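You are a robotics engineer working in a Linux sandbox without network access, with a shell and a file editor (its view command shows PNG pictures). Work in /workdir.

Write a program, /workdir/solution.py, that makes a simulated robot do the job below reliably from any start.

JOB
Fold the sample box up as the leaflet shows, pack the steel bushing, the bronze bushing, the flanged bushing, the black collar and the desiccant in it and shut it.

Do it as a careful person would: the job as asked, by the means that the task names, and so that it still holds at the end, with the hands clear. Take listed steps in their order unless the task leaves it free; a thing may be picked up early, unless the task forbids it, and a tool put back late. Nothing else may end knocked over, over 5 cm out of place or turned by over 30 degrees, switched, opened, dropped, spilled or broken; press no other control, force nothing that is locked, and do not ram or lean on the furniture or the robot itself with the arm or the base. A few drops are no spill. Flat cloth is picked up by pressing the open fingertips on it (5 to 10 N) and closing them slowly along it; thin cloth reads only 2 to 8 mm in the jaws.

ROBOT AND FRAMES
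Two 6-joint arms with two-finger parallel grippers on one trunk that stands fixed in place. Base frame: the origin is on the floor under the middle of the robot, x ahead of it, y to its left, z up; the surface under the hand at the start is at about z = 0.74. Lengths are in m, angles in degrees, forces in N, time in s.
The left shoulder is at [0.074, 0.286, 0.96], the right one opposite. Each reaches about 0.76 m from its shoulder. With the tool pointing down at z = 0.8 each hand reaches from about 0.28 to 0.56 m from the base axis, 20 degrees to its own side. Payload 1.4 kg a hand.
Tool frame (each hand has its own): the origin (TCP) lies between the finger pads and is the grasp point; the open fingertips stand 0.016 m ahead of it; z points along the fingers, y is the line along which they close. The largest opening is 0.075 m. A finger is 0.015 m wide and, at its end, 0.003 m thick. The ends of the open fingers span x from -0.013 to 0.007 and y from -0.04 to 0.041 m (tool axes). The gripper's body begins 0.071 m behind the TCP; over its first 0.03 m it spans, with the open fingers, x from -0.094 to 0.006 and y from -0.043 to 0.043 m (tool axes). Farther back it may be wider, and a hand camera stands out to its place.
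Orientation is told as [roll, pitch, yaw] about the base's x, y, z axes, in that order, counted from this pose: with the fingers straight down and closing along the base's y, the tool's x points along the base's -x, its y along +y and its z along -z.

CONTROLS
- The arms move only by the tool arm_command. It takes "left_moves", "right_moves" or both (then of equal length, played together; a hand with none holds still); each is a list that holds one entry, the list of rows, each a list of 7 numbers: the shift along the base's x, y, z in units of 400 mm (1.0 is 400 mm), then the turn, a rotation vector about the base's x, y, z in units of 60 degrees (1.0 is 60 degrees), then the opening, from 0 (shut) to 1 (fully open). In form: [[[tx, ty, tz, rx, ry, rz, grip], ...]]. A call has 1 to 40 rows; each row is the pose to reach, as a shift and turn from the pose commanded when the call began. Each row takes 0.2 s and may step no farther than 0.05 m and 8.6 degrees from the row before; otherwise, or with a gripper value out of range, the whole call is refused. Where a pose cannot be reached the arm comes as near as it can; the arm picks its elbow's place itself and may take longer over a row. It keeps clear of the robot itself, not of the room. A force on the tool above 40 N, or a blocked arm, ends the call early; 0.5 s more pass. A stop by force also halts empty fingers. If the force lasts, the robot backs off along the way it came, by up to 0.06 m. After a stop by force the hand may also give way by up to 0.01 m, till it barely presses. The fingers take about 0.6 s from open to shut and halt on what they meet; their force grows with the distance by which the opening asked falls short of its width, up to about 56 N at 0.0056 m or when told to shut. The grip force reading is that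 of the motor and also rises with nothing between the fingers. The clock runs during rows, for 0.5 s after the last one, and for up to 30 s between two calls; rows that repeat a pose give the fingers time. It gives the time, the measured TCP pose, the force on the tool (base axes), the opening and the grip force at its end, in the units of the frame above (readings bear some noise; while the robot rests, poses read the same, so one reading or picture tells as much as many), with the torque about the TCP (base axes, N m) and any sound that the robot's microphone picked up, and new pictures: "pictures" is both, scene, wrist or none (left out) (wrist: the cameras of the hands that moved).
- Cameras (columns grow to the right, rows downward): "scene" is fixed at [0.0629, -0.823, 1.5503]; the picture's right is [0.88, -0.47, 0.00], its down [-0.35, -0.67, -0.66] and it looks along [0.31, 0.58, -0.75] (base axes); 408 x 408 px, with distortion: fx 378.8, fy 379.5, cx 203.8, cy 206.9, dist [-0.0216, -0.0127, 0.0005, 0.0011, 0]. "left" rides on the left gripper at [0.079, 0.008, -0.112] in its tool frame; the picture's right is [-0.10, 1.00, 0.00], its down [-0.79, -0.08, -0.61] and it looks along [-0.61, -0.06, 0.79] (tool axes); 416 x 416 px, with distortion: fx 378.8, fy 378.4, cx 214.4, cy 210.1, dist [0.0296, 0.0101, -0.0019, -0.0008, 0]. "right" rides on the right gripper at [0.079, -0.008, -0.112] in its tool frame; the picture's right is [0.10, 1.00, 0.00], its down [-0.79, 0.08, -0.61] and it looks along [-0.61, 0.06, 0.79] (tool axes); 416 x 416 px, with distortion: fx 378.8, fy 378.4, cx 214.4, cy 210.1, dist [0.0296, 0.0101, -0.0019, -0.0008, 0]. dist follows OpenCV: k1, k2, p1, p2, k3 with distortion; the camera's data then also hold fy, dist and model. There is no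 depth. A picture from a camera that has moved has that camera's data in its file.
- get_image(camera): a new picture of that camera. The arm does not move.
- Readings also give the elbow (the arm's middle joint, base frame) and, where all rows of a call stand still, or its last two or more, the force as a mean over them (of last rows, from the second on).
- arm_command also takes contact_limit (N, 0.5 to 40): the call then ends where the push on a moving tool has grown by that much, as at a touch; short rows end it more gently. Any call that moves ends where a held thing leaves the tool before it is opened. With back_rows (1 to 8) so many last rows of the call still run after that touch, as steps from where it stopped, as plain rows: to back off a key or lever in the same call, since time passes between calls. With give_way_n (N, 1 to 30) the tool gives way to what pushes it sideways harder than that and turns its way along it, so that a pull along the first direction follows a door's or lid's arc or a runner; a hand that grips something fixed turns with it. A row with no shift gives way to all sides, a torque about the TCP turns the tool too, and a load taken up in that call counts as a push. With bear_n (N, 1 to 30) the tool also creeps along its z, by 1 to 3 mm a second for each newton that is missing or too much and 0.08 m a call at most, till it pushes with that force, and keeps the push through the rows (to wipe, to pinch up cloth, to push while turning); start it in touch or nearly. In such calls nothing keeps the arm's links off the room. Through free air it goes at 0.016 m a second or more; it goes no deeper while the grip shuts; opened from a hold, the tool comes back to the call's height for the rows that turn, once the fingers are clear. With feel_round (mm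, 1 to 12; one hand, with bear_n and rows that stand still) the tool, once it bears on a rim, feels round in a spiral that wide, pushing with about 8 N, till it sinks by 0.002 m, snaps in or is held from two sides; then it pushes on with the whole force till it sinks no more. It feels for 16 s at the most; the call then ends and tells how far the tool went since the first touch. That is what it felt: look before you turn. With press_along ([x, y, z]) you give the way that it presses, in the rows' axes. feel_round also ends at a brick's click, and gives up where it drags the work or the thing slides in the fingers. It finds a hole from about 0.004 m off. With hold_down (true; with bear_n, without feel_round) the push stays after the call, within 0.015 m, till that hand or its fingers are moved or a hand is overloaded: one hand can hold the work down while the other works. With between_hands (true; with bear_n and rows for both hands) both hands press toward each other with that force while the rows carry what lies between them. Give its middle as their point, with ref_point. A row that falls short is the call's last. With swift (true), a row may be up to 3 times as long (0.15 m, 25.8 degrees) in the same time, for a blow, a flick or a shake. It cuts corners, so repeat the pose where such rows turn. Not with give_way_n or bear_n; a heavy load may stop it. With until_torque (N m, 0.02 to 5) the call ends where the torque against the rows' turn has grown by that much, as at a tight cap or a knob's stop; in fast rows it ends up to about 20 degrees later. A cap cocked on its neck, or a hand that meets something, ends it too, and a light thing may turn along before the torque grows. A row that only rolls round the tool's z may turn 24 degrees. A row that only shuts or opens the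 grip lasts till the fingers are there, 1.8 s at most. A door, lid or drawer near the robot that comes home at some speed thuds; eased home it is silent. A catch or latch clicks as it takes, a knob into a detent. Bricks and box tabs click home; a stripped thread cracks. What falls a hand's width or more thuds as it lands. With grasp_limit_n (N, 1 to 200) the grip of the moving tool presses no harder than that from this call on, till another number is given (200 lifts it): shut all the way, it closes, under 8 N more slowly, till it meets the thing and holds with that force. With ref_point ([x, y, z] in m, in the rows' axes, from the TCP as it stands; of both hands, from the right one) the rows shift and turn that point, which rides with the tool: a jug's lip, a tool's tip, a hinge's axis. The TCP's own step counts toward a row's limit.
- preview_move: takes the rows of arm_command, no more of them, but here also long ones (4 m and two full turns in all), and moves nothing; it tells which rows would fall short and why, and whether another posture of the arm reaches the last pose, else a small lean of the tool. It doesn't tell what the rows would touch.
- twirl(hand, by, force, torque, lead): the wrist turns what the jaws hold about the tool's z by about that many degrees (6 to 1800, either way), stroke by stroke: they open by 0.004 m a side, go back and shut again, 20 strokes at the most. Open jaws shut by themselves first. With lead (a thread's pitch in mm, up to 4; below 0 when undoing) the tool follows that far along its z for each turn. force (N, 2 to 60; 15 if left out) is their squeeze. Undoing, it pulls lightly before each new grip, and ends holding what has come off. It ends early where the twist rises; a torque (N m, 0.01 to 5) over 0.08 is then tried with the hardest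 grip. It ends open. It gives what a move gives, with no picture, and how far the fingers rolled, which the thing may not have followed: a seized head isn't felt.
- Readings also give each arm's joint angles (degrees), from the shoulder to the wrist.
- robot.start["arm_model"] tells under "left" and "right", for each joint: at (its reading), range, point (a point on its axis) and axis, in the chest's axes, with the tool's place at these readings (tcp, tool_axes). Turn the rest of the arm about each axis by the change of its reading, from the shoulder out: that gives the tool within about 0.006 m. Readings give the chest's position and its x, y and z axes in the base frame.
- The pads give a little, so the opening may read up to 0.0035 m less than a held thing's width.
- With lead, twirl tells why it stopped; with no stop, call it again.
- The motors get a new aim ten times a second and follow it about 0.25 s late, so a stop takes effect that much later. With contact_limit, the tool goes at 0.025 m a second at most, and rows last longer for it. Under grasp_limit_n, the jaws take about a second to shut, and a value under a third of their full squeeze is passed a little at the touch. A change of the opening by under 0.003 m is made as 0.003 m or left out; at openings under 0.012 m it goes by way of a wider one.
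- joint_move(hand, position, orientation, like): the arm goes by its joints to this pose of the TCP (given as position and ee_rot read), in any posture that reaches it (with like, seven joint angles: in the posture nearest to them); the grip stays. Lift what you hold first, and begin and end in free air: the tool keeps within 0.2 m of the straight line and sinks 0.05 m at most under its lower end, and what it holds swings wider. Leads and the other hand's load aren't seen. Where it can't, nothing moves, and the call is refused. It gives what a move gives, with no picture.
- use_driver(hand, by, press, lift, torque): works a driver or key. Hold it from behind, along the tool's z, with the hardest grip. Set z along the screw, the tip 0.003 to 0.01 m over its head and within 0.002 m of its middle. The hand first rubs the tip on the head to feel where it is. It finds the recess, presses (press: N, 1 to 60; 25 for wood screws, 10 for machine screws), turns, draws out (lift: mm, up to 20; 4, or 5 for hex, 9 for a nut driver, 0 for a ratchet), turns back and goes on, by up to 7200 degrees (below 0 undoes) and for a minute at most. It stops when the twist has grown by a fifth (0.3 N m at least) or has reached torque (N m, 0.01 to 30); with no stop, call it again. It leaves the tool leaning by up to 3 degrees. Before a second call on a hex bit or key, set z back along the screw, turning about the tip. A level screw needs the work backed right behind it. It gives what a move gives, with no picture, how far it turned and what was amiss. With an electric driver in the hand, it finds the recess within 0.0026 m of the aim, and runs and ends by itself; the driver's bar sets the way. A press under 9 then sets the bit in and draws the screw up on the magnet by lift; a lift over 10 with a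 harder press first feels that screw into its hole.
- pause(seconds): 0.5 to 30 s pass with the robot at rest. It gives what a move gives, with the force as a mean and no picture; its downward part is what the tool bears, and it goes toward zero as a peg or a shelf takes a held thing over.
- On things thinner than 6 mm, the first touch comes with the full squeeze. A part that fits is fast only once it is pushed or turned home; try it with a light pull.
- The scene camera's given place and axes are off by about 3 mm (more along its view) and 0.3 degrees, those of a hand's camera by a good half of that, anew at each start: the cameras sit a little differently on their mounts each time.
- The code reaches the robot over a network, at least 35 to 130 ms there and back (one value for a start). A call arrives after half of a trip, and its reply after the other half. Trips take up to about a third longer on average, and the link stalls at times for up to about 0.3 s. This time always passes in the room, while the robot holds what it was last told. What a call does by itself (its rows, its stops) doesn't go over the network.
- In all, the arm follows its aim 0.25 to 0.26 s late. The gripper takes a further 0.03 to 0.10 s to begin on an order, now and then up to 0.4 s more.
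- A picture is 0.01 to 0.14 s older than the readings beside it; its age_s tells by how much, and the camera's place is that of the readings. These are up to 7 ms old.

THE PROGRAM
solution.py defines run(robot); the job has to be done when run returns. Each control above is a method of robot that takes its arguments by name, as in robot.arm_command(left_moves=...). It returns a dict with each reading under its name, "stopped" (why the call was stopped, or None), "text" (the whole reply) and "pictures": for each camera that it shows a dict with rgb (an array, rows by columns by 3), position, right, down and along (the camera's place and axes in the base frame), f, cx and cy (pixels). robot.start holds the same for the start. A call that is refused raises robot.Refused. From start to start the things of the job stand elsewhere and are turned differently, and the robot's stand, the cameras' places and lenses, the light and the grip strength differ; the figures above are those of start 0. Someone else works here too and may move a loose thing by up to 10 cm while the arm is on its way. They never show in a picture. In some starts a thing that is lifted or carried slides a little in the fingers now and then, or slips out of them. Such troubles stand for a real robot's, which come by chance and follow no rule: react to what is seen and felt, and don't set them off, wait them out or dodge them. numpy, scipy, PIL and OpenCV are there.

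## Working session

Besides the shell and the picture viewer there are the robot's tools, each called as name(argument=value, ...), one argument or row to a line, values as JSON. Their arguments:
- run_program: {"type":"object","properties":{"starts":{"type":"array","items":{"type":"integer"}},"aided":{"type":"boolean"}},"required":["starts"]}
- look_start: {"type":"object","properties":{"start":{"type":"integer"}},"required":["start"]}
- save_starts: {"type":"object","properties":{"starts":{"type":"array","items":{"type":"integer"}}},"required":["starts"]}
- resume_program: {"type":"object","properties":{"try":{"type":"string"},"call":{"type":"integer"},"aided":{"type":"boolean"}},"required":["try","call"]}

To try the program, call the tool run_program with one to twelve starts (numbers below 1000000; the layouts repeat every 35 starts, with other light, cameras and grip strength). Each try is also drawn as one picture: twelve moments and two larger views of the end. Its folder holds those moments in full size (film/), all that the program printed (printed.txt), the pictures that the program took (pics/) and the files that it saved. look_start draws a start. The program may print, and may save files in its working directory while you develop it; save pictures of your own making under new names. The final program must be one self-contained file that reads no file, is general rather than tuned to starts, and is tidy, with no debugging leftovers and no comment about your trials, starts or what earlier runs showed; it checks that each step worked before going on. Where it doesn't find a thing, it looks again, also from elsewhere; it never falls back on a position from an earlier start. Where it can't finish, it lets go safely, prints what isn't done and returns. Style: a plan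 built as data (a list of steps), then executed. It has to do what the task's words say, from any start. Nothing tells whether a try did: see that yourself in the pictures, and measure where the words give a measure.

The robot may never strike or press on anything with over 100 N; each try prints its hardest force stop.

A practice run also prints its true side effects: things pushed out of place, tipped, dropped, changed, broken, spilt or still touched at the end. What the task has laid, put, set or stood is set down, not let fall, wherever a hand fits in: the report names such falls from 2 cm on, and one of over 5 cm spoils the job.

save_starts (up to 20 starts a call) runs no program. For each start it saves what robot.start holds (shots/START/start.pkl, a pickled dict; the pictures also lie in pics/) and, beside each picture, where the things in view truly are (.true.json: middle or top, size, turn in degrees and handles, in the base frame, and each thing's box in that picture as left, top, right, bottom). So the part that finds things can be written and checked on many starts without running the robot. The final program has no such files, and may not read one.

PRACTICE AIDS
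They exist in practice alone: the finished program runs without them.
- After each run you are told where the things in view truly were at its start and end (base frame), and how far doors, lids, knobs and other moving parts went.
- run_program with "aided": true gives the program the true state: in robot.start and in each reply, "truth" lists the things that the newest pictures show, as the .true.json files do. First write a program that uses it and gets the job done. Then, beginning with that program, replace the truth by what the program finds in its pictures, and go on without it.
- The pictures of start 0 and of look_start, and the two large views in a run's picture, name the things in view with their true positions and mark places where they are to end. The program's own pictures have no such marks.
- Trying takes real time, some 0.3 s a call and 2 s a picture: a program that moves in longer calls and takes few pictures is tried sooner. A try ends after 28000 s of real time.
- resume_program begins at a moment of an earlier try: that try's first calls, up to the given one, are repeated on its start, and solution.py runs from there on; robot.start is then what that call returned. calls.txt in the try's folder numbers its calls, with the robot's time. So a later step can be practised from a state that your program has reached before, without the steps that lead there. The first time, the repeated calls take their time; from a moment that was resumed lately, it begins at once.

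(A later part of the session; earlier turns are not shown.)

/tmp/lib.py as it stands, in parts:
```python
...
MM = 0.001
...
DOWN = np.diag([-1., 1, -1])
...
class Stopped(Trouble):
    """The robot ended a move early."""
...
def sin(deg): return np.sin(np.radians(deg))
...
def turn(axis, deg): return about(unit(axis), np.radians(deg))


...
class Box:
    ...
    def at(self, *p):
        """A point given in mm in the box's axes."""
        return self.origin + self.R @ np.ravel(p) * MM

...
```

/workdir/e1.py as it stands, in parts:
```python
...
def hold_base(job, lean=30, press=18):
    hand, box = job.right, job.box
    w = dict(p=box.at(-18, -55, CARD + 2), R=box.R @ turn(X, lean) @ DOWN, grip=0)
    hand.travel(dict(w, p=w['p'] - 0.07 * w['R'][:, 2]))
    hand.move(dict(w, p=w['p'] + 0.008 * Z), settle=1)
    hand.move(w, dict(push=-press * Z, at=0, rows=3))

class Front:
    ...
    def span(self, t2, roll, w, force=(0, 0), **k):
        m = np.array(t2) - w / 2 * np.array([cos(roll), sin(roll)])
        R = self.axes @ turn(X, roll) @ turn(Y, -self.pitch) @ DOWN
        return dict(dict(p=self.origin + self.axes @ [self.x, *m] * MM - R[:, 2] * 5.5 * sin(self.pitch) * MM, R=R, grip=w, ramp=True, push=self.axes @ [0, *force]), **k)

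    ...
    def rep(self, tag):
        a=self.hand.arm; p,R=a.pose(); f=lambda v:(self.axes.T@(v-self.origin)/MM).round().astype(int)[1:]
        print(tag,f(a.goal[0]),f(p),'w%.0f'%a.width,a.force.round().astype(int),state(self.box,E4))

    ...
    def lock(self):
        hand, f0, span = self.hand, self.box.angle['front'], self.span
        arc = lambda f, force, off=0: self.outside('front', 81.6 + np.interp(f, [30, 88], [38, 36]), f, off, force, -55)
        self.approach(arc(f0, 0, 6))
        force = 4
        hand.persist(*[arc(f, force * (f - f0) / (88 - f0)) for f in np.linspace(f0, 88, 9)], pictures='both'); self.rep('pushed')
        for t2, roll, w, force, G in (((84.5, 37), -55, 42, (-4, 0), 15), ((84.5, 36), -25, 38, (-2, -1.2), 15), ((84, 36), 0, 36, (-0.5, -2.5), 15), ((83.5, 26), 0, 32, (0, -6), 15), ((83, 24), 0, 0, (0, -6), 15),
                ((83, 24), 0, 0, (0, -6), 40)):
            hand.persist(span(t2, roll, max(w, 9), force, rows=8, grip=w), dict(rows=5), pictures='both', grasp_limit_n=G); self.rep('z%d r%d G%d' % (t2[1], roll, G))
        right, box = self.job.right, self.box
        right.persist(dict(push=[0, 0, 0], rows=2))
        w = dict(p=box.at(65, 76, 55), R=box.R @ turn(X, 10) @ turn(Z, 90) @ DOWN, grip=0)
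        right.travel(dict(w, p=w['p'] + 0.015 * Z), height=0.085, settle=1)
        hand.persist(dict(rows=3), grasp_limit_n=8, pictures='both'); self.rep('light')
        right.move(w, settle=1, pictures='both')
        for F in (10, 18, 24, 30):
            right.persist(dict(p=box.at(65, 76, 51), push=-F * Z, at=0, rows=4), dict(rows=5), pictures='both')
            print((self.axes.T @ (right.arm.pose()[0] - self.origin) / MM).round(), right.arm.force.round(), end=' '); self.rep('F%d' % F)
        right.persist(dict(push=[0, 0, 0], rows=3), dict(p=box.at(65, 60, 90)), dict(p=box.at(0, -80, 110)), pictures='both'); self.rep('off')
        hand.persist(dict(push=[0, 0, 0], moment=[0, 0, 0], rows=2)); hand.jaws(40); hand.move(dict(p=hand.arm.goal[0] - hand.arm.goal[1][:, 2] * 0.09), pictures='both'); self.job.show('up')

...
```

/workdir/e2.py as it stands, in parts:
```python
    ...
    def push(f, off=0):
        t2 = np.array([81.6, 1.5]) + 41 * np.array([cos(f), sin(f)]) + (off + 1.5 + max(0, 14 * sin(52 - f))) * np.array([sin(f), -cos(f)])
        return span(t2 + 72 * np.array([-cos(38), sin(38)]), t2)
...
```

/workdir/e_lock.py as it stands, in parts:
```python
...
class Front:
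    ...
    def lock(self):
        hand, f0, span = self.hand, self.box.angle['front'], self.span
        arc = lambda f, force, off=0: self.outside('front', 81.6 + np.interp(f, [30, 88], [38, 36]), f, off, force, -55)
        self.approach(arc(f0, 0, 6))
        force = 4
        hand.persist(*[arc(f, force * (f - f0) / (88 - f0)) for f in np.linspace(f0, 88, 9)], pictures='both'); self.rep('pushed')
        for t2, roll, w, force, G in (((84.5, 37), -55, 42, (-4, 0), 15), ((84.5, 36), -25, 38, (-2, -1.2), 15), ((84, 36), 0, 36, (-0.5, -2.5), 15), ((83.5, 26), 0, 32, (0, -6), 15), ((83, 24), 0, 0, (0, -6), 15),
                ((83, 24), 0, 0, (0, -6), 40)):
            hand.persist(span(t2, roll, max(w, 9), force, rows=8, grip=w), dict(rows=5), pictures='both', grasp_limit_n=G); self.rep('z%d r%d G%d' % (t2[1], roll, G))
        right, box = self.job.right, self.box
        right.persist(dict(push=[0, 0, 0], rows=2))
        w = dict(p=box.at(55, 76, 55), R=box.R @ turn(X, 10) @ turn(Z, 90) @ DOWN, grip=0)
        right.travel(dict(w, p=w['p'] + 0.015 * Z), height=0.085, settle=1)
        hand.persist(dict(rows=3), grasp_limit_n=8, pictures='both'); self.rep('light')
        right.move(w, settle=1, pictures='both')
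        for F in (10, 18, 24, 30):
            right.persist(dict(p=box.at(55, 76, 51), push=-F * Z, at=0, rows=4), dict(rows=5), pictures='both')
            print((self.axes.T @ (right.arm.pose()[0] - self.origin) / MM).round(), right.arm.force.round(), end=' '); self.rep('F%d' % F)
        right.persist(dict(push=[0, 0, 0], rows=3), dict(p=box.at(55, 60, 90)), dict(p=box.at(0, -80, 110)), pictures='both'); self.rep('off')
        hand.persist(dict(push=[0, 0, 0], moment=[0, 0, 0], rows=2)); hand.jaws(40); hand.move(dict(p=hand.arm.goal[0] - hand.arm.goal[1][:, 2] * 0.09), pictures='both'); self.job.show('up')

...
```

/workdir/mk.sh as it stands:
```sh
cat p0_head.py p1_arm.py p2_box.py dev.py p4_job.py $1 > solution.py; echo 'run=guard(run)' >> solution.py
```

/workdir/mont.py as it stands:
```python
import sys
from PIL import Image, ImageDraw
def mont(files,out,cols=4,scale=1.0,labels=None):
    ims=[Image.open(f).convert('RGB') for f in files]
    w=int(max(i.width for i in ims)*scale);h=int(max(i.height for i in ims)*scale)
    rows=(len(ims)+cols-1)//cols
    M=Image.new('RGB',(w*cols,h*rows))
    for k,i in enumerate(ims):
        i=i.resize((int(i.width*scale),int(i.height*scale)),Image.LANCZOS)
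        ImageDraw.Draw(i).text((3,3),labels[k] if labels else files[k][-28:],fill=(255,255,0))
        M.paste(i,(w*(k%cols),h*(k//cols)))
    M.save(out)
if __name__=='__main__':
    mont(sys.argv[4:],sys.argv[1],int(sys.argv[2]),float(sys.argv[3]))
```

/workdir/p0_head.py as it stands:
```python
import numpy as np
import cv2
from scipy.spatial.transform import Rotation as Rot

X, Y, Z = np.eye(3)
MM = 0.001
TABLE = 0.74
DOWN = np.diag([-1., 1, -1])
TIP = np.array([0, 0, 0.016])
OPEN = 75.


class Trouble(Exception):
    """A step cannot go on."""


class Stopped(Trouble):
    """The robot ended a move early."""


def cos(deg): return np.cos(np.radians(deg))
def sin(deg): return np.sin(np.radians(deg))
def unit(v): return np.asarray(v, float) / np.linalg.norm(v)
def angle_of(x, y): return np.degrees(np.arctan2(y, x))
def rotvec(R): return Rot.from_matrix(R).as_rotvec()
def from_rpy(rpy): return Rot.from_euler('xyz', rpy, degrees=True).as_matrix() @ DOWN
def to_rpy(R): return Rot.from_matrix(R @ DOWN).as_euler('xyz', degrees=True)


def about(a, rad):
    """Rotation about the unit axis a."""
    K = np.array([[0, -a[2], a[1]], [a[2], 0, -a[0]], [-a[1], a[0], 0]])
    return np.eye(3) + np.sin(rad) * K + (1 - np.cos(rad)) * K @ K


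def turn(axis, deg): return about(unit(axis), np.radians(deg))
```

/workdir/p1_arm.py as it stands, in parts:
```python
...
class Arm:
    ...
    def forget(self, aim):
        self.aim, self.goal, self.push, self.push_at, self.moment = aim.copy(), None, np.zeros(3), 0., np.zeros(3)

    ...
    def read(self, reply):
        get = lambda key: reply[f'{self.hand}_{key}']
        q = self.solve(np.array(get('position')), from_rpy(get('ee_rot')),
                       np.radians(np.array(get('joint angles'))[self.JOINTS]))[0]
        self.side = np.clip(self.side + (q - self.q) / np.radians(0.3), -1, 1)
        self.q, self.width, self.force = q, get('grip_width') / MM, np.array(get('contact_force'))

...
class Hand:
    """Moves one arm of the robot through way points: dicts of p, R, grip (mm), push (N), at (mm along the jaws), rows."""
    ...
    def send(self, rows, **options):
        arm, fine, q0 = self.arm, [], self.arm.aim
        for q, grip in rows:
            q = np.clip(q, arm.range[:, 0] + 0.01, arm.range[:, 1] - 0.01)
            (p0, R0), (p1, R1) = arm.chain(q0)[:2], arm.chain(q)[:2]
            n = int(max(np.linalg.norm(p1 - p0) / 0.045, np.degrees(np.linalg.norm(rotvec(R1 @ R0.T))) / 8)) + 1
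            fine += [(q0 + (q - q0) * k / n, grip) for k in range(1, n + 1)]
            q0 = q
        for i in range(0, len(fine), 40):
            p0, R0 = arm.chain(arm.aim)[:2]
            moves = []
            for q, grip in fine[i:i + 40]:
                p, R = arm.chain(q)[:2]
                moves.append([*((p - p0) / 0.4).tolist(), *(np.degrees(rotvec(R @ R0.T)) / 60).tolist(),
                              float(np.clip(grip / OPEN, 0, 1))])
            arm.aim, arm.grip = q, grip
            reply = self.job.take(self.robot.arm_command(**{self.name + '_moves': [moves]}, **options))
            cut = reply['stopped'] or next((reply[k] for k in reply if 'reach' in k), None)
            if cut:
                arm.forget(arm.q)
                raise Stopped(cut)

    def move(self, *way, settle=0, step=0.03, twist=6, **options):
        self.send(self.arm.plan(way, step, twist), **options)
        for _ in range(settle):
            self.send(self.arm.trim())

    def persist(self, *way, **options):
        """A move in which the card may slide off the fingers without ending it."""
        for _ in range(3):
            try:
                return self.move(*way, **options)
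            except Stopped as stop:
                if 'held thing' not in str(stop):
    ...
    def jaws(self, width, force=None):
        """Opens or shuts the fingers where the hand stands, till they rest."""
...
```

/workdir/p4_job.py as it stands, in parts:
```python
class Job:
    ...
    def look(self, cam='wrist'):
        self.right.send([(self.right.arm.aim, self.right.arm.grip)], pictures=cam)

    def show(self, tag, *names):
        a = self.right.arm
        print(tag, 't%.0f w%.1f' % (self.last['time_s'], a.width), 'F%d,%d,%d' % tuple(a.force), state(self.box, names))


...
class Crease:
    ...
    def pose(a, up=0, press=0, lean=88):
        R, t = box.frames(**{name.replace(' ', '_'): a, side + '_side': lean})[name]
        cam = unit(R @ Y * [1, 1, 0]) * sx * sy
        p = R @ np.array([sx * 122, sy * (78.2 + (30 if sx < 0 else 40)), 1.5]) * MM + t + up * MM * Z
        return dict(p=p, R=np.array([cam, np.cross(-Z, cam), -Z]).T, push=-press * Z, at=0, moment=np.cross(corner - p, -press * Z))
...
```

View /workdir/v/m.png

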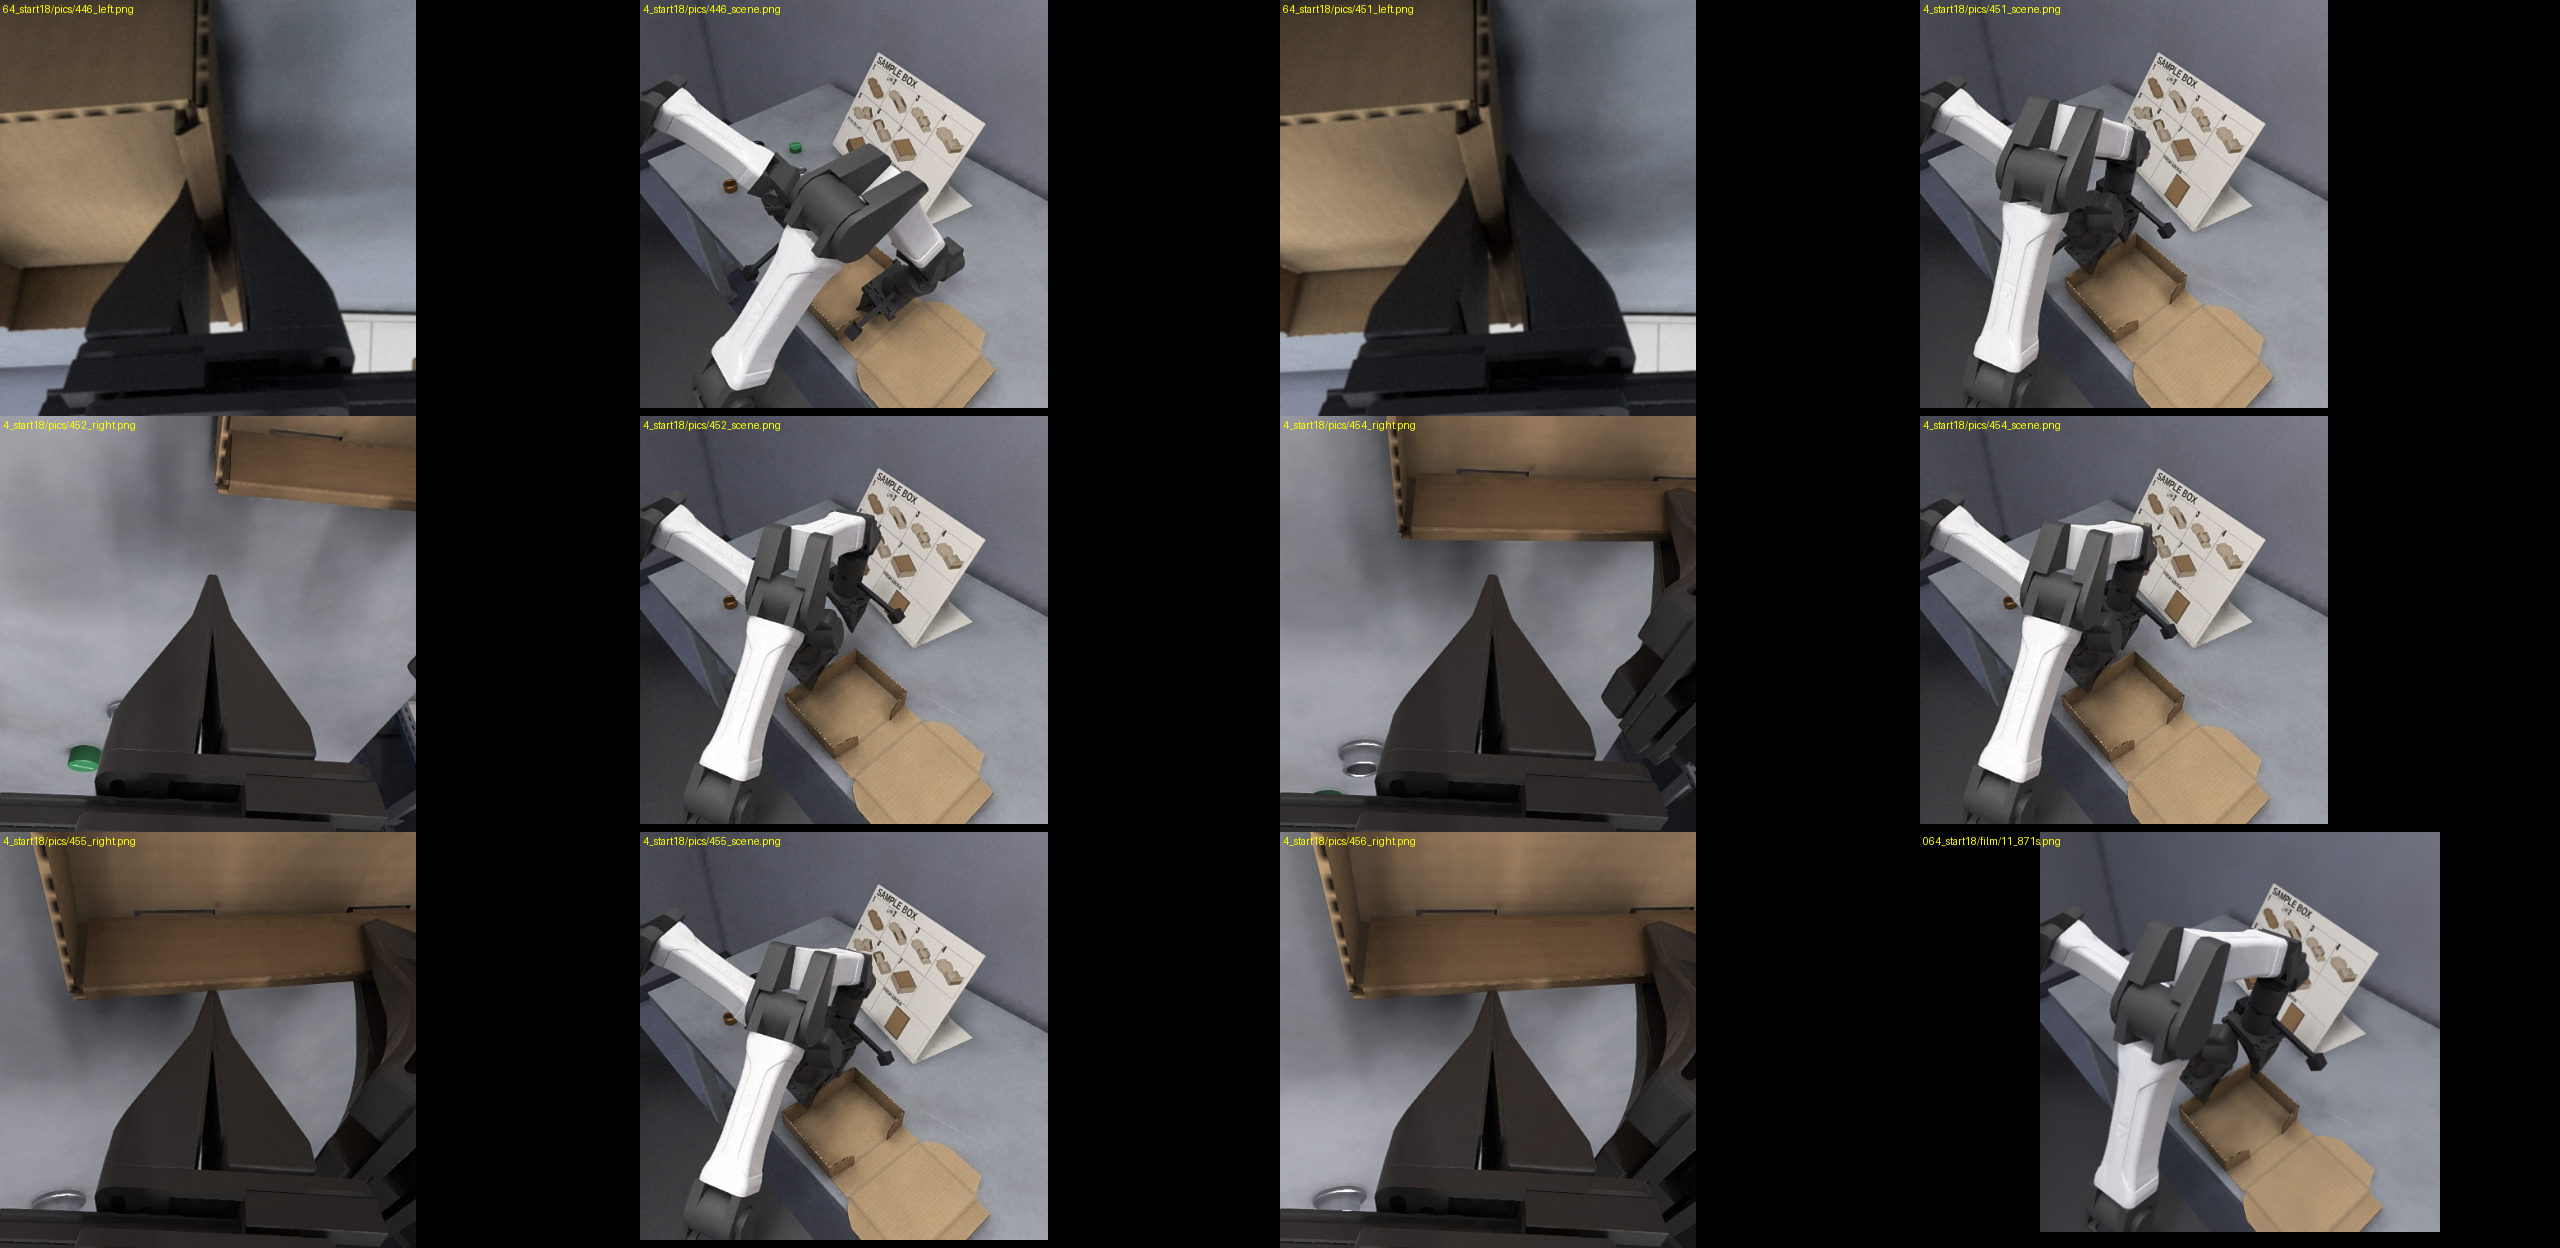

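```bash
cd /workdir
python3 - <<'E'
s=open('p1_arm.py').read()
s=s.replace("""                arm.forget(arm.q)
                raise Stopped(cut)
""","""                arm.forget(arm.q)
                if reply['stopped']:
                    for other in self.job.hands.values():
                        other.resume()
                raise Stopped(cut)

    def resume(self):
        \"\"\"A stop makes both hands let off; one that was bearing on something takes that up again.\"\"\"
        arm = self.arm
        arm.aim = arm.q.copy()
        if arm.push.any():
            print('resume', self.name, arm.force.round())
            self.move(dict(rows=3))
""")
open('p1_arm.py','w').write(s)
E
sh mk.sh e1.py
```

```text
(no output)
```

resume_program(
  try="053_start18",
  call=364,
  aided=true,
)

```text
start 18: the program ran to its end; ended at 865 s after 32 calls; force stops 0; side effects: ship box front is still touched; ship box roll is still touched; ship box inner is still touched; picture: runs/065_start18/film.png
truly, at the start (base frame, m): sample box middle [0.44, -0.05, 0.741], turned 172.0 degrees; steel bushing middle [0.452, 0.182, 0.75], turned -140.0 degrees; sample box inside top [0.439, -0.052, 0.743], turned 172.0 degrees; bronze bushing middle [0.378, 0.263, 0.75], turned -98.0 degrees; flanged bushing middle [0.555, 0.176, 0.75], turned 108.0 degrees; black collar middle [0.534, 0.37, 0.748], turned 83.0 degrees; desiccant middle [0.618, 0.286, 0.75], turned -32.0 degrees; sample box right side middle [0.321, -0.034, 0.741], turned to 0.0 degrees (shut 90.0, open 0.0); sample box right front ear middle [0.336, 0.073, 0.741], turned to -0.0 degrees (shut 90.0, open 0.0); sample box right back ear middle [0.306, -0.137, 0.741], turned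 to 0.0 degrees (shut 90.0, open 0.0); sample box inner wall middle [0.461, 0.107, 0.741], turned to 0.0 degrees (shut 90.0, open 0.0); sample box front wall middle [0.454, 0.054, 0.741], turned to -0.0 degrees (shut 90.0, open 0.0); sample box wall top middle [0.458, 0.081, 0.741], turned to -0.0 degrees (shut 90.0, open 0.0); sample box back wall middle [0.425, -0.154, 0.741], turned to -0.0 degrees (shut 90.0, open 0.0); sample box right lid wing middle [0.302, -0.241, 0.741], turned to 0.0 degrees (shut 90.0, open 0.0); sample box lid middle [0.411, -0.253, 0.741], turned to 0.0 degrees (shut 90.0, open 0.0)
truly, at the end (base frame, m): sample box middle [0.394, -0.188, 0.743], turned 179.0 degrees; sample box inside top [0.394, -0.19, 0.744], turned 179.0 degrees; bronze bushing middle [0.378, 0.263, 0.75], turned -98.0 degrees; flanged bushing middle [0.555, 0.176, 0.75], turned 108.0 degrees; desiccant middle [0.618, 0.286, 0.75], turned -32.0 degrees; sample box right front ear middle [0.328, -0.108, 0.766], turned to 89.9 degrees (shut 90.0, open 0.0); sample box left front ear middle [0.464, -0.111, 0.766], turned to 89.9 degrees (shut 90.0, open 0.0); sample box inner wall middle [0.396, -0.112, 0.768], turned to 117.5 degrees (shut 90.0, open 0.0); sample box front wall middle [0.396, -0.106, 0.765], turned to 90.4 degrees (shut 90.0, open 0.0); sample box wall top middle [0.396, -0.109, 0.79], turned to 62.1 degrees (shut 90.0, open 0.0); sample box left side middle [0.492, -0.19, 0.767], turned to 88.0 degrees (shut 90.0, open 0.0); sample box right side middle [0.297, -0.185, 0.767], turned to 88.0 degrees (shut 90.0, open 0.0); sample box left back ear middle [0.464, -0.272, 0.769], turned to 79.7 degrees (shut 90.0, open 0.0); sample box right back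 ear middle [0.321, -0.267, 0.769], turned to 82.5 degrees (shut 90.0, open 0.0); sample box back wall middle [0.392, -0.293, 0.744], turned to -1.2 degrees (shut 90.0, open 0.0); sample box lid middle [0.389, -0.393, 0.744], turned to -0.3 degrees (shut 90.0, open 0.0)
truly, parts that move: sample box right side turns from 90 (shut) to 0 (open) degrees: 0 at the start, 0 to 88 on the way, 88 at the end; sample box right front ear turns from 90 (shut) to 0 (open) degrees: -0 at the start, -0 to 90.6 on the way, 89.9 at the end; sample box right back ear turns from 90 (shut) to 0 (open) degrees: 0 at the start, 0 to 82.5 on the way, 82.5 at the end; sample box inner wall turns from 90 (shut) to 0 (open) degrees: 0 at the start, 0 to 126.5 on the way, 117.5 at the end; sample box front wall turns from 90 (shut) to 0 (open) degrees: -0 at the start, -0 to 90.6 on the way, 90.4 at the end; sample box wall top turns from 90 (shut) to 0 (open) degrees: -0 at the start, -0 to 62.1 on the way, 62.1 at the end; sample box back wall turns from 90 (shut) to 0 (open) degrees: -0 at the start, -1.2 to 0.1 on the way, -1.2 at the end; sample box right lid wing turns from 90 (shut) to 0 (open) degrees: 0 at the start, 0 to 20.6 on the way, 20.6 at the end
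held t816 w0.0 F1,-2,19 |395 -189 -0.8 0| fr=31 top=5 in=77 ns=84 nfe=83 nbe=82 nw=21 fs=85 ffe=82 fbe=80 fw=4
at [99 45] [100  43] w72 [ 2 -1 -4] |395 -189 -0.8 0| fr=31 top=5 in=77 ns=84 fs=85
pushed [65 68] [65 67] w72 [-2  8  2] |395 -189 -0.8 0| fr=84 top=5 in=77 ns=82 fs=83
z37 r-55 G15 [74 55] [71 56] w43 [0 2 3] |395 -189 -0.8 0| fr=85 top=5 in=77 ns=82 fs=83
z36 r-25 G15 [68 46] [65 46] w37 [-3  6  3] |395 -189 -0.8 0| fr=91 top=7 in=90 ns=82 fs=83
z36 r0 G15 [66 38] [65 40] w35 [-4  9  4] |395 -189 -0.8 0| fr=90 top=11 in=113 ns=83 fs=83
resume right [-0. -1.  4.]
z26 r0 G15 [68 28] [69 24] w31 [-2  2  8] |395 -189 -0.8 0| fr=90 top=17 in=126 ns=86 fs=86
z24 r0 G15 [78 26] [72 21] w22 [ 3 -7  4] |395 -189 -0.8 0| fr=90 top=30 in=126 ns=87 fs=87
z24 r0 G40 [78 26] [77 20] w9 [ 2 -6  2] |395 -189 -0.8 0| fr=91 top=57 in=122 ns=88 fs=88
light [78 26] [78 20] w9 [ 4 -6  3] |395 -189 -1.1 1| fr=90 top=59 in=120 ns=88 fs=88
[62. 75. 51.] [ 1.  1. 18.] F10 [78 26] [79 20] w9 [ 2 -5  2] |395 -188 -1.1 1| fr=90 top=61 in=119 ns=88 fs=88
[61. 76. 50.] [-1. -1. 22.] F18 [78 26] [79 20] w9 [ 2 -6  1] |394 -188 -1.3 1| fr=90 top=61 in=118 ns=88 fs=88
ERR row 4 (row 4: the arm would meet the other arm; short by 0.006 m and 1.0 degrees)
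```

```bash
cd /workdir
python3 - <<'E'
s=open('e_lock.py').read()
i=s.index("        for F in (10, 18, 24, 30):")
j=s.index("        right.persist(dict(push=[0, 0, 0], rows=3), dict(p=box.at(55, 60")
s=s[:i]+'''        def rr(tag):
            print((self.axes.T @ (right.arm.pose()[0] - self.origin) / MM).round(), right.arm.force.round(), 'g%.0f' % self.job.last['left_grasp_force'], end=' '); self.rep(tag)
        right.persist(dict(p=box.at(55, 76, 51), push=-18 * Z, at=0, rows=6), dict(rows=5), pictures='both'); rr('F18')
        for w in (13, 17, 30):
            hand.persist(dict(grip=w, push=[0, 0, 0], rows=6), pictures='both'); rr('w%d' % w)
        hand.move(dict(p=hand.arm.goal[0] - hand.arm.goal[1][:, 2] * 0.09), dict(p=hand.arm.goal[0] + [0, 0.1, 0.1]), pictures='both'); rr('gone')
        for F in (26, 32):
            right.persist(dict(push=-F * Z, rows=4), dict(rows=5), pictures='both'); rr('F%d' % F)
        right.persist(dict(push=[0, 0, 0], rows=3), dict(p=box.at(55, 70, 90)), pictures='both'); rr('off')
        return
'''+s[j:]
s=s.replace('box.at(55, 76','box.at(72, 76').replace('box.at(55, 70','box.at(72, 70')
open('e_lock.py','w').write(s)
E
cat e_lock.py > e1.py; cat >> e1.py <<'E'

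def run(robot):
    job=Job(robot,ns=84,fs=85,top=5,nfe=82,ffe=82,fr=31,**{'in':77}); job.look('both'); box=job.box
    hold_base(job); job.look('both'); job.show('held')
    f=Front(job,x=-35,pitch=22); f.lock()
E
sh mk.sh e1.py
```

```text
(no output)
```

resume_program(
  try="053_start18",
  call=364,
  aided=true,
)

```text
start 18: the program ran to its end; ended at 865 s after 31 calls; force stops 0; side effects: ship box roll is still touched; ship box inner is still touched; picture: runs/066_start18/film.png
truly, at the start (base frame, m): sample box middle [0.44, -0.05, 0.741], turned 172.0 degrees; steel bushing middle [0.452, 0.182, 0.75], turned -140.0 degrees; sample box inside top [0.439, -0.052, 0.743], turned 172.0 degrees; bronze bushing middle [0.378, 0.263, 0.75], turned -98.0 degrees; flanged bushing middle [0.555, 0.176, 0.75], turned 108.0 degrees; black collar middle [0.534, 0.37, 0.748], turned 83.0 degrees; desiccant middle [0.618, 0.286, 0.75], turned -32.0 degrees; sample box right side middle [0.321, -0.034, 0.741], turned to 0.0 degrees (shut 90.0, open 0.0); sample box right front ear middle [0.336, 0.073, 0.741], turned to -0.0 degrees (shut 90.0, open 0.0); sample box right back ear middle [0.306, -0.137, 0.741], turned to 0.0 degrees (shut 90.0, open 0.0); sample box inner wall middle [0.461, 0.107, 0.741], turned to 0.0 degrees (shut 90.0, open 0.0); sample box front wall middle [0.454, 0.054, 0.741], turned to -0.0 degrees (shut 90.0, open 0.0); sample box wall top middle [0.458, 0.081, 0.741], turned to -0.0 degrees (shut 90.0, open 0.0); sample box back wall middle [0.425, -0.154, 0.741], turned to -0.0 degrees (shut 90.0, open 0.0); sample box right lid wing middle [0.302, -0.241, 0.741], turned to 0.0 degrees (shut 90.0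, open 0.0); sample box lid middle [0.411, -0.253, 0.741], turned to 0.0 degrees (shut 90.0, open 0.0)
truly, at the end (base frame, m): sample box middle [0.394, -0.187, 0.742], turned 178.0 degrees; sample box inside top [0.394, -0.189, 0.744], turned 178.0 degrees; bronze bushing middle [0.378, 0.263, 0.75], turned -98.0 degrees; flanged bushing middle [0.555, 0.176, 0.75], turned 108.0 degrees; desiccant middle [0.618, 0.286, 0.75], turned -32.0 degrees; sample box right front ear middle [0.328, -0.106, 0.766], turned to 89.6 degrees (shut 90.0, open 0.0); sample box left front ear middle [0.464, -0.111, 0.766], turned to 89.6 degrees (shut 90.0, open 0.0); sample box inner wall middle [0.396, -0.113, 0.768], turned to 107.7 degrees (shut 90.0, open 0.0); sample box front wall middle [0.396, -0.105, 0.765], turned to 89.7 degrees (shut 90.0, open 0.0); sample box wall top middle [0.396, -0.108, 0.79], turned to 69.9 degrees (shut 90.0, open 0.0); sample box left side middle [0.491, -0.19, 0.766], turned to 88.3 degrees (shut 90.0, open 0.0); sample box right side middle [0.296, -0.184, 0.766], turned to 88.3 degrees (shut 90.0, open 0.0); sample box left back ear middle [0.462, -0.272, 0.767], turned to 79.7 degrees (shut 90.0, open 0.0); sample box right back ear middle [0.32, -0.266, 0.767], turned to 82.5 degrees (shut 90.0, open 0.0); sample box back wall middle [0.39, -0.292, 0.742], turned to -0.6 degrees (shut 90.0, open 0.0); sample box lid middle [0.387, -0.392, 0.742], turned to -0.1 degrees (shut 90.0, open 0.0)
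truly, parts that move: sample box right side turns from 90 (shut) to 0 (open) degrees: 0 at the start, 0 to 88.3 on the way, 88.3 at the end; sample box right front ear turns from 90 (shut) to 0 (open) degrees: -0 at the start, -0 to 90.8 on the way, 89.6 at the end; sample box right back ear turns from 90 (shut) to 0 (open) degrees: 0 at the start, 0 to 82.5 on the way, 82.5 at the end; sample box inner wall turns from 90 (shut) to 0 (open) degrees: 0 at the start, 0 to 126 on the way, 107.7 at the end; sample box front wall turns from 90 (shut) to 0 (open) degrees: -0 at the start, -0 to 90.6 on the way, 89.7 at the end; sample box wall top turns from 90 (shut) to 0 (open) degrees: -0 at the start, -0 to 69.9 on the way, 69.9 at the end; sample box back wall turns from 90 (shut) to 0 (open) degrees: -0 at the start, -1.1 to 0.1 on the way, -0.6 at the end; sample box right lid wing turns from 90 (shut) to 0 (open) degrees: 0 at the start, 0 to 20.6 on the way, 20.6 at the end
held t816 w0.0 F0,-2,19 |395 -189 -0.8 0| fr=31 top=5 in=77 ns=84 nfe=83 nbe=82 nw=21 fs=85 ffe=82 fbe=80 fw=4
at [99 45] [98 45] w72 [ 1  0 -4] |395 -189 -0.8 0| fr=31 top=5 in=77 ns=84 fs=85
pushed [65 68] [65 67] w72 [-3  7  3] |395 -189 -0.8 0| fr=85 top=5 in=77 ns=82 fs=83
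z37 r-55 G15 [74 55] [71 57] w43 [0 2 3] |395 -189 -0.8 0| fr=86 top=5 in=77 ns=82 fs=83
z36 r-25 G15 [68 46] [65 47] w37 [-4  6  4] |395 -189 -0.8 0| fr=91 top=7 in=89 ns=82 fs=83
z36 r0 G15 [66 38] [64 41] w37 [-3  8  4] |395 -189 -0.8 0| fr=91 top=10 in=111 ns=83 fs=83
resume right [ 0. -1.  5.]
z26 r0 G15 [68 28] [67 25] w32 [-3  5  7] |395 -189 -0.8 0| fr=90 top=18 in=124 ns=86 fs=86
z24 r0 G15 [78 26] [72 23] w23 [ 1 -4  4] |395 -189 -0.8 0| fr=90 top=27 in=126 ns=87 fs=87
z24 r0 G40 [78 26] [76 22] w9 [ 3 -7  3] |395 -189 -0.8 0| fr=91 top=57 in=122 ns=88 fs=88
light [78 26] [78 22] w9 [ 2 -5  4] |395 -189 -1.1 1| fr=90 top=59 in=120 ns=88 fs=88
[66. 75. 49.] [ 1.  0. 25.] g9 F18 [78 26] [79 22] w9 [ 4 -4  1] |394 -188 -1.3 1| fr=90 top=61 in=118 ns=88 fs=88
ERR row 4 (row 4: the arm would meet the other arm; short by 0.007 m and 1.0 degrees)
```

```bash
cd /workdir
python3 - <<'E'
s=open('e_lock.py').read()
s=s.replace("""        R = self.axes @ turn(X, roll) @ turn(Y, -self.pitch) @ DOWN
        return dict(dict(p=self.origin + self.axes @ [self.x, *m] * MM - R[:, 2] * 5.5 * sin(self.pitch) * MM,""","""        pitch = np.interp(roll, [-50, 0], [12, self.pitch])
        R = self.axes @ turn(X, roll) @ turn(Y, -pitch) @ DOWN
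        return dict(dict(p=self.origin + self.axes @ [self.x, *m] * MM - R[:, 2] * 5.5 * sin(pitch) * MM,""")
s=s.replace('box.at(72, 7','box.at(76, 7')
open('e_lock.py','w').write(s)
E
cat e_lock.py > e1.py; cat >> e1.py <<'E'

def run(robot):
    job=Job(robot,ns=84,fs=85,top=5,nfe=82,ffe=82,fr=31,**{'in':77}); job.look('both'); box=job.box
    hold_base(job); job.look('both'); job.show('held')
    f=Front(job,x=-55,pitch=25); f.lock()
E
sh mk.sh e1.py
```

```text
(no output)
```

resume_program(
  try="053_start18",
  call=364,
  aided=true,
)

```text
start 18: the program ran to its end; ended at 868 s after 34 calls; force stops 0; side effects: ship box roll is still touched; picture: runs/067_start18/film.png
truly, at the start (base frame, m): sample box middle [0.44, -0.05, 0.741], turned 172.0 degrees; steel bushing middle [0.452, 0.182, 0.75], turned -140.0 degrees; sample box inside top [0.439, -0.052, 0.743], turned 172.0 degrees; bronze bushing middle [0.378, 0.263, 0.75], turned -98.0 degrees; flanged bushing middle [0.555, 0.176, 0.75], turned 108.0 degrees; black collar middle [0.534, 0.37, 0.748], turned 83.0 degrees; desiccant middle [0.618, 0.286, 0.75], turned -32.0 degrees; sample box right side middle [0.321, -0.034, 0.741], turned to 0.0 degrees (shut 90.0, open 0.0); sample box right front ear middle [0.336, 0.073, 0.741], turned to -0.0 degrees (shut 90.0, open 0.0); sample box right back ear middle [0.306, -0.137, 0.741], turned to 0.0 degrees (shut 90.0, open 0.0); sample box inner wall middle [0.461, 0.107, 0.741], turned to 0.0 degrees (shut 90.0, open 0.0); sample box front wall middle [0.454, 0.054, 0.741], turned to -0.0 degrees (shut 90.0, open 0.0); sample box wall top middle [0.458, 0.081, 0.741], turned to -0.0 degrees (shut 90.0,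 open 0.0); sample box back wall middle [0.425, -0.154, 0.741], turned to -0.0 degrees (shut 90.0, open 0.0); sample box right lid wing middle [0.302, -0.241, 0.741], turned to 0.0 degrees (shut 90.0, open 0.0); sample box lid middle [0.411, -0.253, 0.741], turned to 0.0 degrees (shut 90.0, open 0.0)
truly, at the end (base frame, m): sample box middle [0.393, -0.186, 0.742], turned 177.0 degrees; sample box inside top [0.393, -0.188, 0.743], turned 177.0 degrees; flanged bushing middle [0.555, 0.176, 0.75], turned 108.0 degrees; desiccant middle [0.618, 0.286, 0.75], turned -32.0 degrees; sample box right front ear middle [0.329, -0.105, 0.766], turned to 89.6 degrees (shut 90.0, open 0.0); sample box left front ear middle [0.465, -0.111, 0.766], turned to 89.6 degrees (shut 90.0, open 0.0); sample box wall top middle [0.397, -0.107, 0.79], turned to 71.0 degrees (shut 90.0, open 0.0); sample box inner wall middle [0.396, -0.113, 0.768], turned to 103.1 degrees (shut 90.0, open 0.0); sample box right side middle [0.296, -0.182, 0.765], turned to 88.3 degrees (shut 90.0, open 0.0); sample box left side middle [0.49, -0.191, 0.765], turned to 88.3 degrees (shut 90.0, open 0.0); sample box front wall middle [0.397, -0.104, 0.765], turned to 89.3 degrees (shut 90.0, open 0.0); sample box left back ear middle [0.46, -0.272, 0.766], turned to 79.7 degrees (shut 90.0, open 0.0); sample box right back ear middle [0.318, -0.264, 0.766], turned to 82.4 degrees (shut 90.0, open 0.0); sample box back wall middle [0.388, -0.291, 0.742], turned to -0.3 degrees (shut 90.0, open 0.0); sample box left lid wing middle [0.493, -0.399, 0.743], turned to 4.0 degrees (shut 90.0, open 0.0); sample box right lid wing middle [0.274, -0.389, 0.748], turned to 20.6 degrees (shut 90.0, open 0.0)
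truly, parts that move: sample box right side turns from 90 (shut) to 0 (open) degrees: 0 at the start, 0 to 88.3 on the way, 88.3 at the end; sample box right front ear turns from 90 (shut) to 0 (open) degrees: -0 at the start, -0 to 90.8 on the way, 89.6 at the end; sample box right back ear turns from 90 (shut) to 0 (open) degrees: 0 at the start, 0 to 82.5 on the way, 82.4 at the end; sample box inner wall turns from 90 (shut) to 0 (open) degrees: 0 at the start, 0 to 126.6 on the way, 103.1 at the end; sample box front wall turns from 90 (shut) to 0 (open) degrees: -0 at the start, -0 to 90.6 on the way, 89.3 at the end; sample box wall top turns from 90 (shut) to 0 (open) degrees: -0 at the start, -0 to 71 on the way, 71 at the end; sample box back wall turns from 90 (shut) to 0 (open) degrees: -0 at the start, -1.1 to 0.1 on the way, -0.3 at the end; sample box right lid wing turns from 90 (shut) to 0 (open) degrees: 0 at the start, 0 to 20.6 on the way, 20.6 at the end
held t816 w0.0 F1,-2,19 |395 -189 -0.8 0| fr=31 top=5 in=77 ns=84 nfe=83 nbe=82 nw=21 fs=85 ffe=82 fbe=80 fw=4
at [98 45] [98 44] w72 [ 0  1 -3] |395 -189 -0.8 0| fr=31 top=5 in=77 ns=84 fs=85
pushed [65 68] [64 68] w72 [-2  7  2] |395 -189 -0.8 0| fr=84 top=5 in=77 ns=82 fs=83
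z37 r-55 G15 [73 55] [71 56] w43 [0 2 2] |395 -189 -0.8 0| fr=84 top=5 in=77 ns=82 fs=83
z36 r-25 G15 [68 46] [65 46] w37 [-3  6  3] |395 -189 -0.8 0| fr=91 top=7 in=90 ns=82 fs=83
z36 r0 G15 [66 38] [64 41] w37 [-3  8  4] |395 -189 -0.8 0| fr=91 top=10 in=111 ns=83 fs=83
resume right [ 0. -0.  4.]
z26 r0 G15 [68 28] [68 30] w31 [-1  0 10] |395 -189 -0.8 0| fr=90 top=17 in=121 ns=85 fs=85
z24 r0 G15 [78 26] [72 28] w23 [ 0 -4  6] |395 -189 -0.8 0| fr=90 top=23 in=127 ns=86 fs=86
z24 r0 G40 [78 26] [76 28] w9 [ 1 -4  4] |395 -189 -0.8 0| fr=91 top=54 in=123 ns=88 fs=88
light [78 26] [78 27] w9 [0 0 4] |395 -189 -1.1 1| fr=90 top=58 in=120 ns=88 fs=88
[71. 73. 48.] [ 0.  0. 25.] g8 F18 [78 26] [79 27] w9 [2 0 2] |394 -188 -1.5 1| fr=90 top=61 in=119 ns=88 fs=88
[72. 73. 48.] [ 0.  0. 24.] g0 w13 [78 26] [81 26] w13 [ 0  0 -1] |393 -186 -2.7 0| fr=89 top=70 in=104 ns=88 fs=88
[72. 73. 48.] [-0.  0. 23.] g1 w17 [78 26] [83 26] w17 [ 0  1 -1] |393 -186 -2.7 0| fr=89 top=71 in=104 ns=88 fs=88
[72. 73. 47.] [ 0.  0. 24.] g0 w30 [78 26] [84 26] w30 [ 0 -3 -1] |393 -186 -2.7 0| fr=89 top=71 in=103 ns=88 fs=88
ERR row 2 (row 2: the arm would meet the other arm; short by 0.038 m and 2.0 degrees)
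```

```bash
cd /workdir && ls runs/067_start18/pics | grep png | tail -12 | tr '\n' ' '; python3 mont.py v/m.png 2 2 $(ls runs/067_start18/pics/*_left.png | tail -3) $(ls runs/067_start18/pics/*_right.png | tail -1)
```

```text
453_right.png 453_scene.png 455_right.png 455_scene.png 456_left.png 456_scene.png 457_left.png 457_scene.png 458_left.png 458_scene.png 459_left.png 459_scene.png 
```

View /workdir/v/m.png

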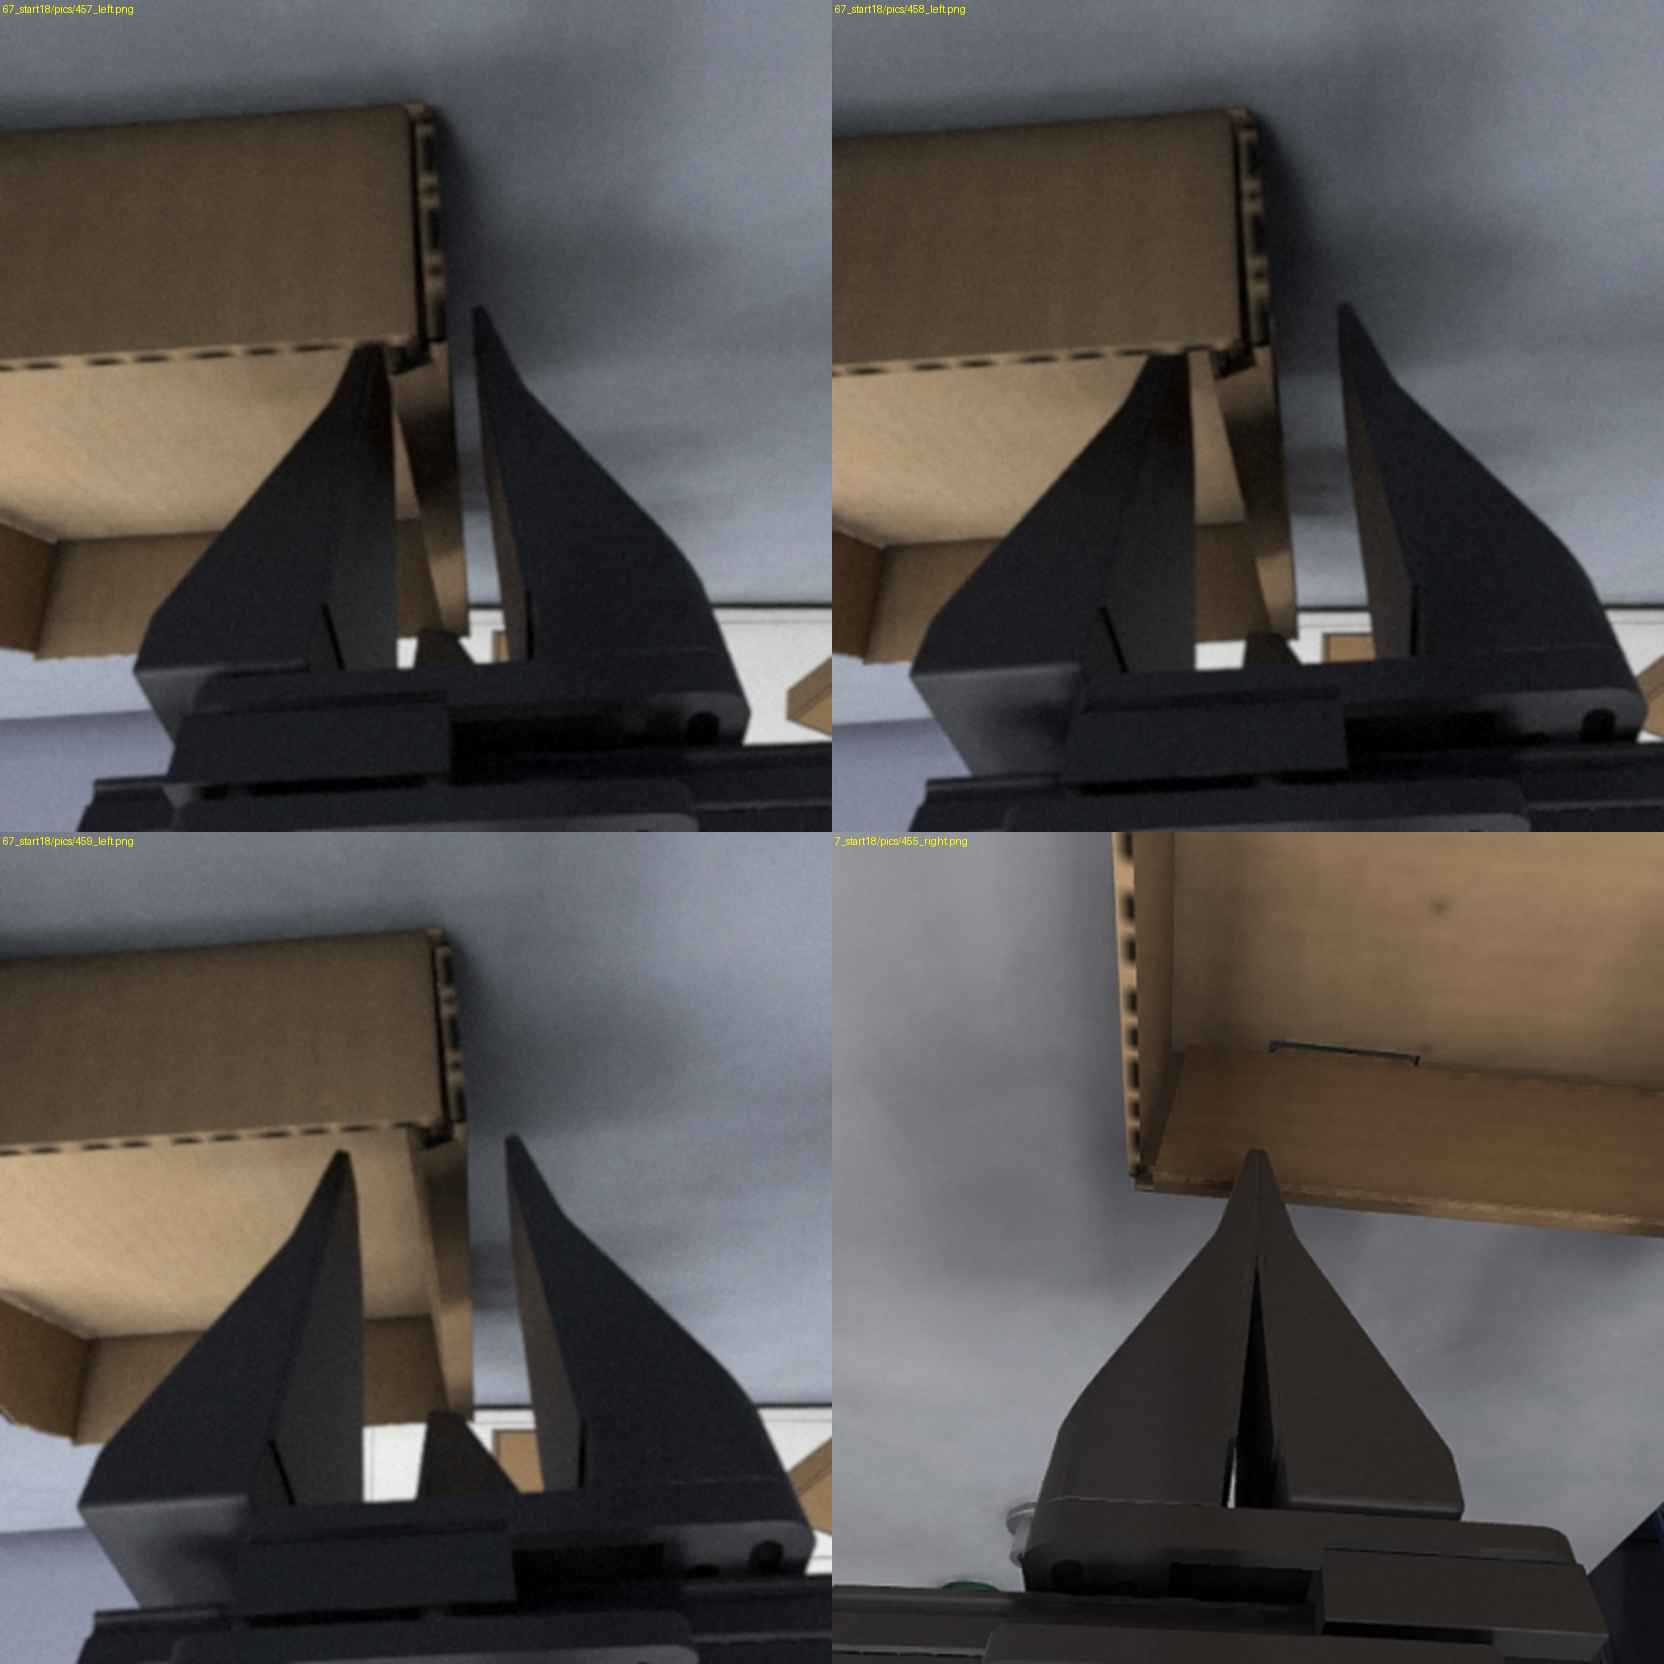

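```bash
cd /workdir
python3 - <<'E'
s=open('e_lock.py').read()
i=s.index("        for w in (13, 17, 30):")
j=s.index("        return\n",i)
s=s[:i]+'''        for w, G, F in ((13, 30, 18), (0, 30, 18), (13, 30, 18), (13, 30, 24), (0, 12, 24), (13, 12, 24), (13, 12, 28)):
            if abs(right.arm.push[2] + F) > 1: right.persist(dict(push=-F * Z, rows=4), dict(rows=3))
            hand.persist(dict(grip=w, push=[0, 0, 0], rows=8), grasp_limit_n=G, pictures='both'); rr('w%d G%d F%d' % (w, G, F))
        right.persist(dict(push=[0, 0, 0], rows=3), dict(p=box.at(76, 70, 80)), pictures='both'); rr('off')
        right.move(dict(p=box.at(40, -80, 110)), pictures='both')
        hand.jaws(40)
        hand.move(dict(p=hand.arm.goal[0] - hand.arm.goal[1][:, 2] * 0.06), pictures='both'); rr('gone')
'''+s[j:]
open('e_lock.py','w').write(s)
E
cat e_lock.py > e1.py; cat >> e1.py <<'E'

def run(robot):
    job=Job(robot,ns=84,fs=85,top=5,nfe=82,ffe=82,fr=31,**{'in':77}); job.look('both'); box=job.box
    hold_base(job); job.look('both'); job.show('held')
    f=Front(job,x=-55,pitch=25); f.lock()
E
sh mk.sh e1.py
```

```text
(no output)
```

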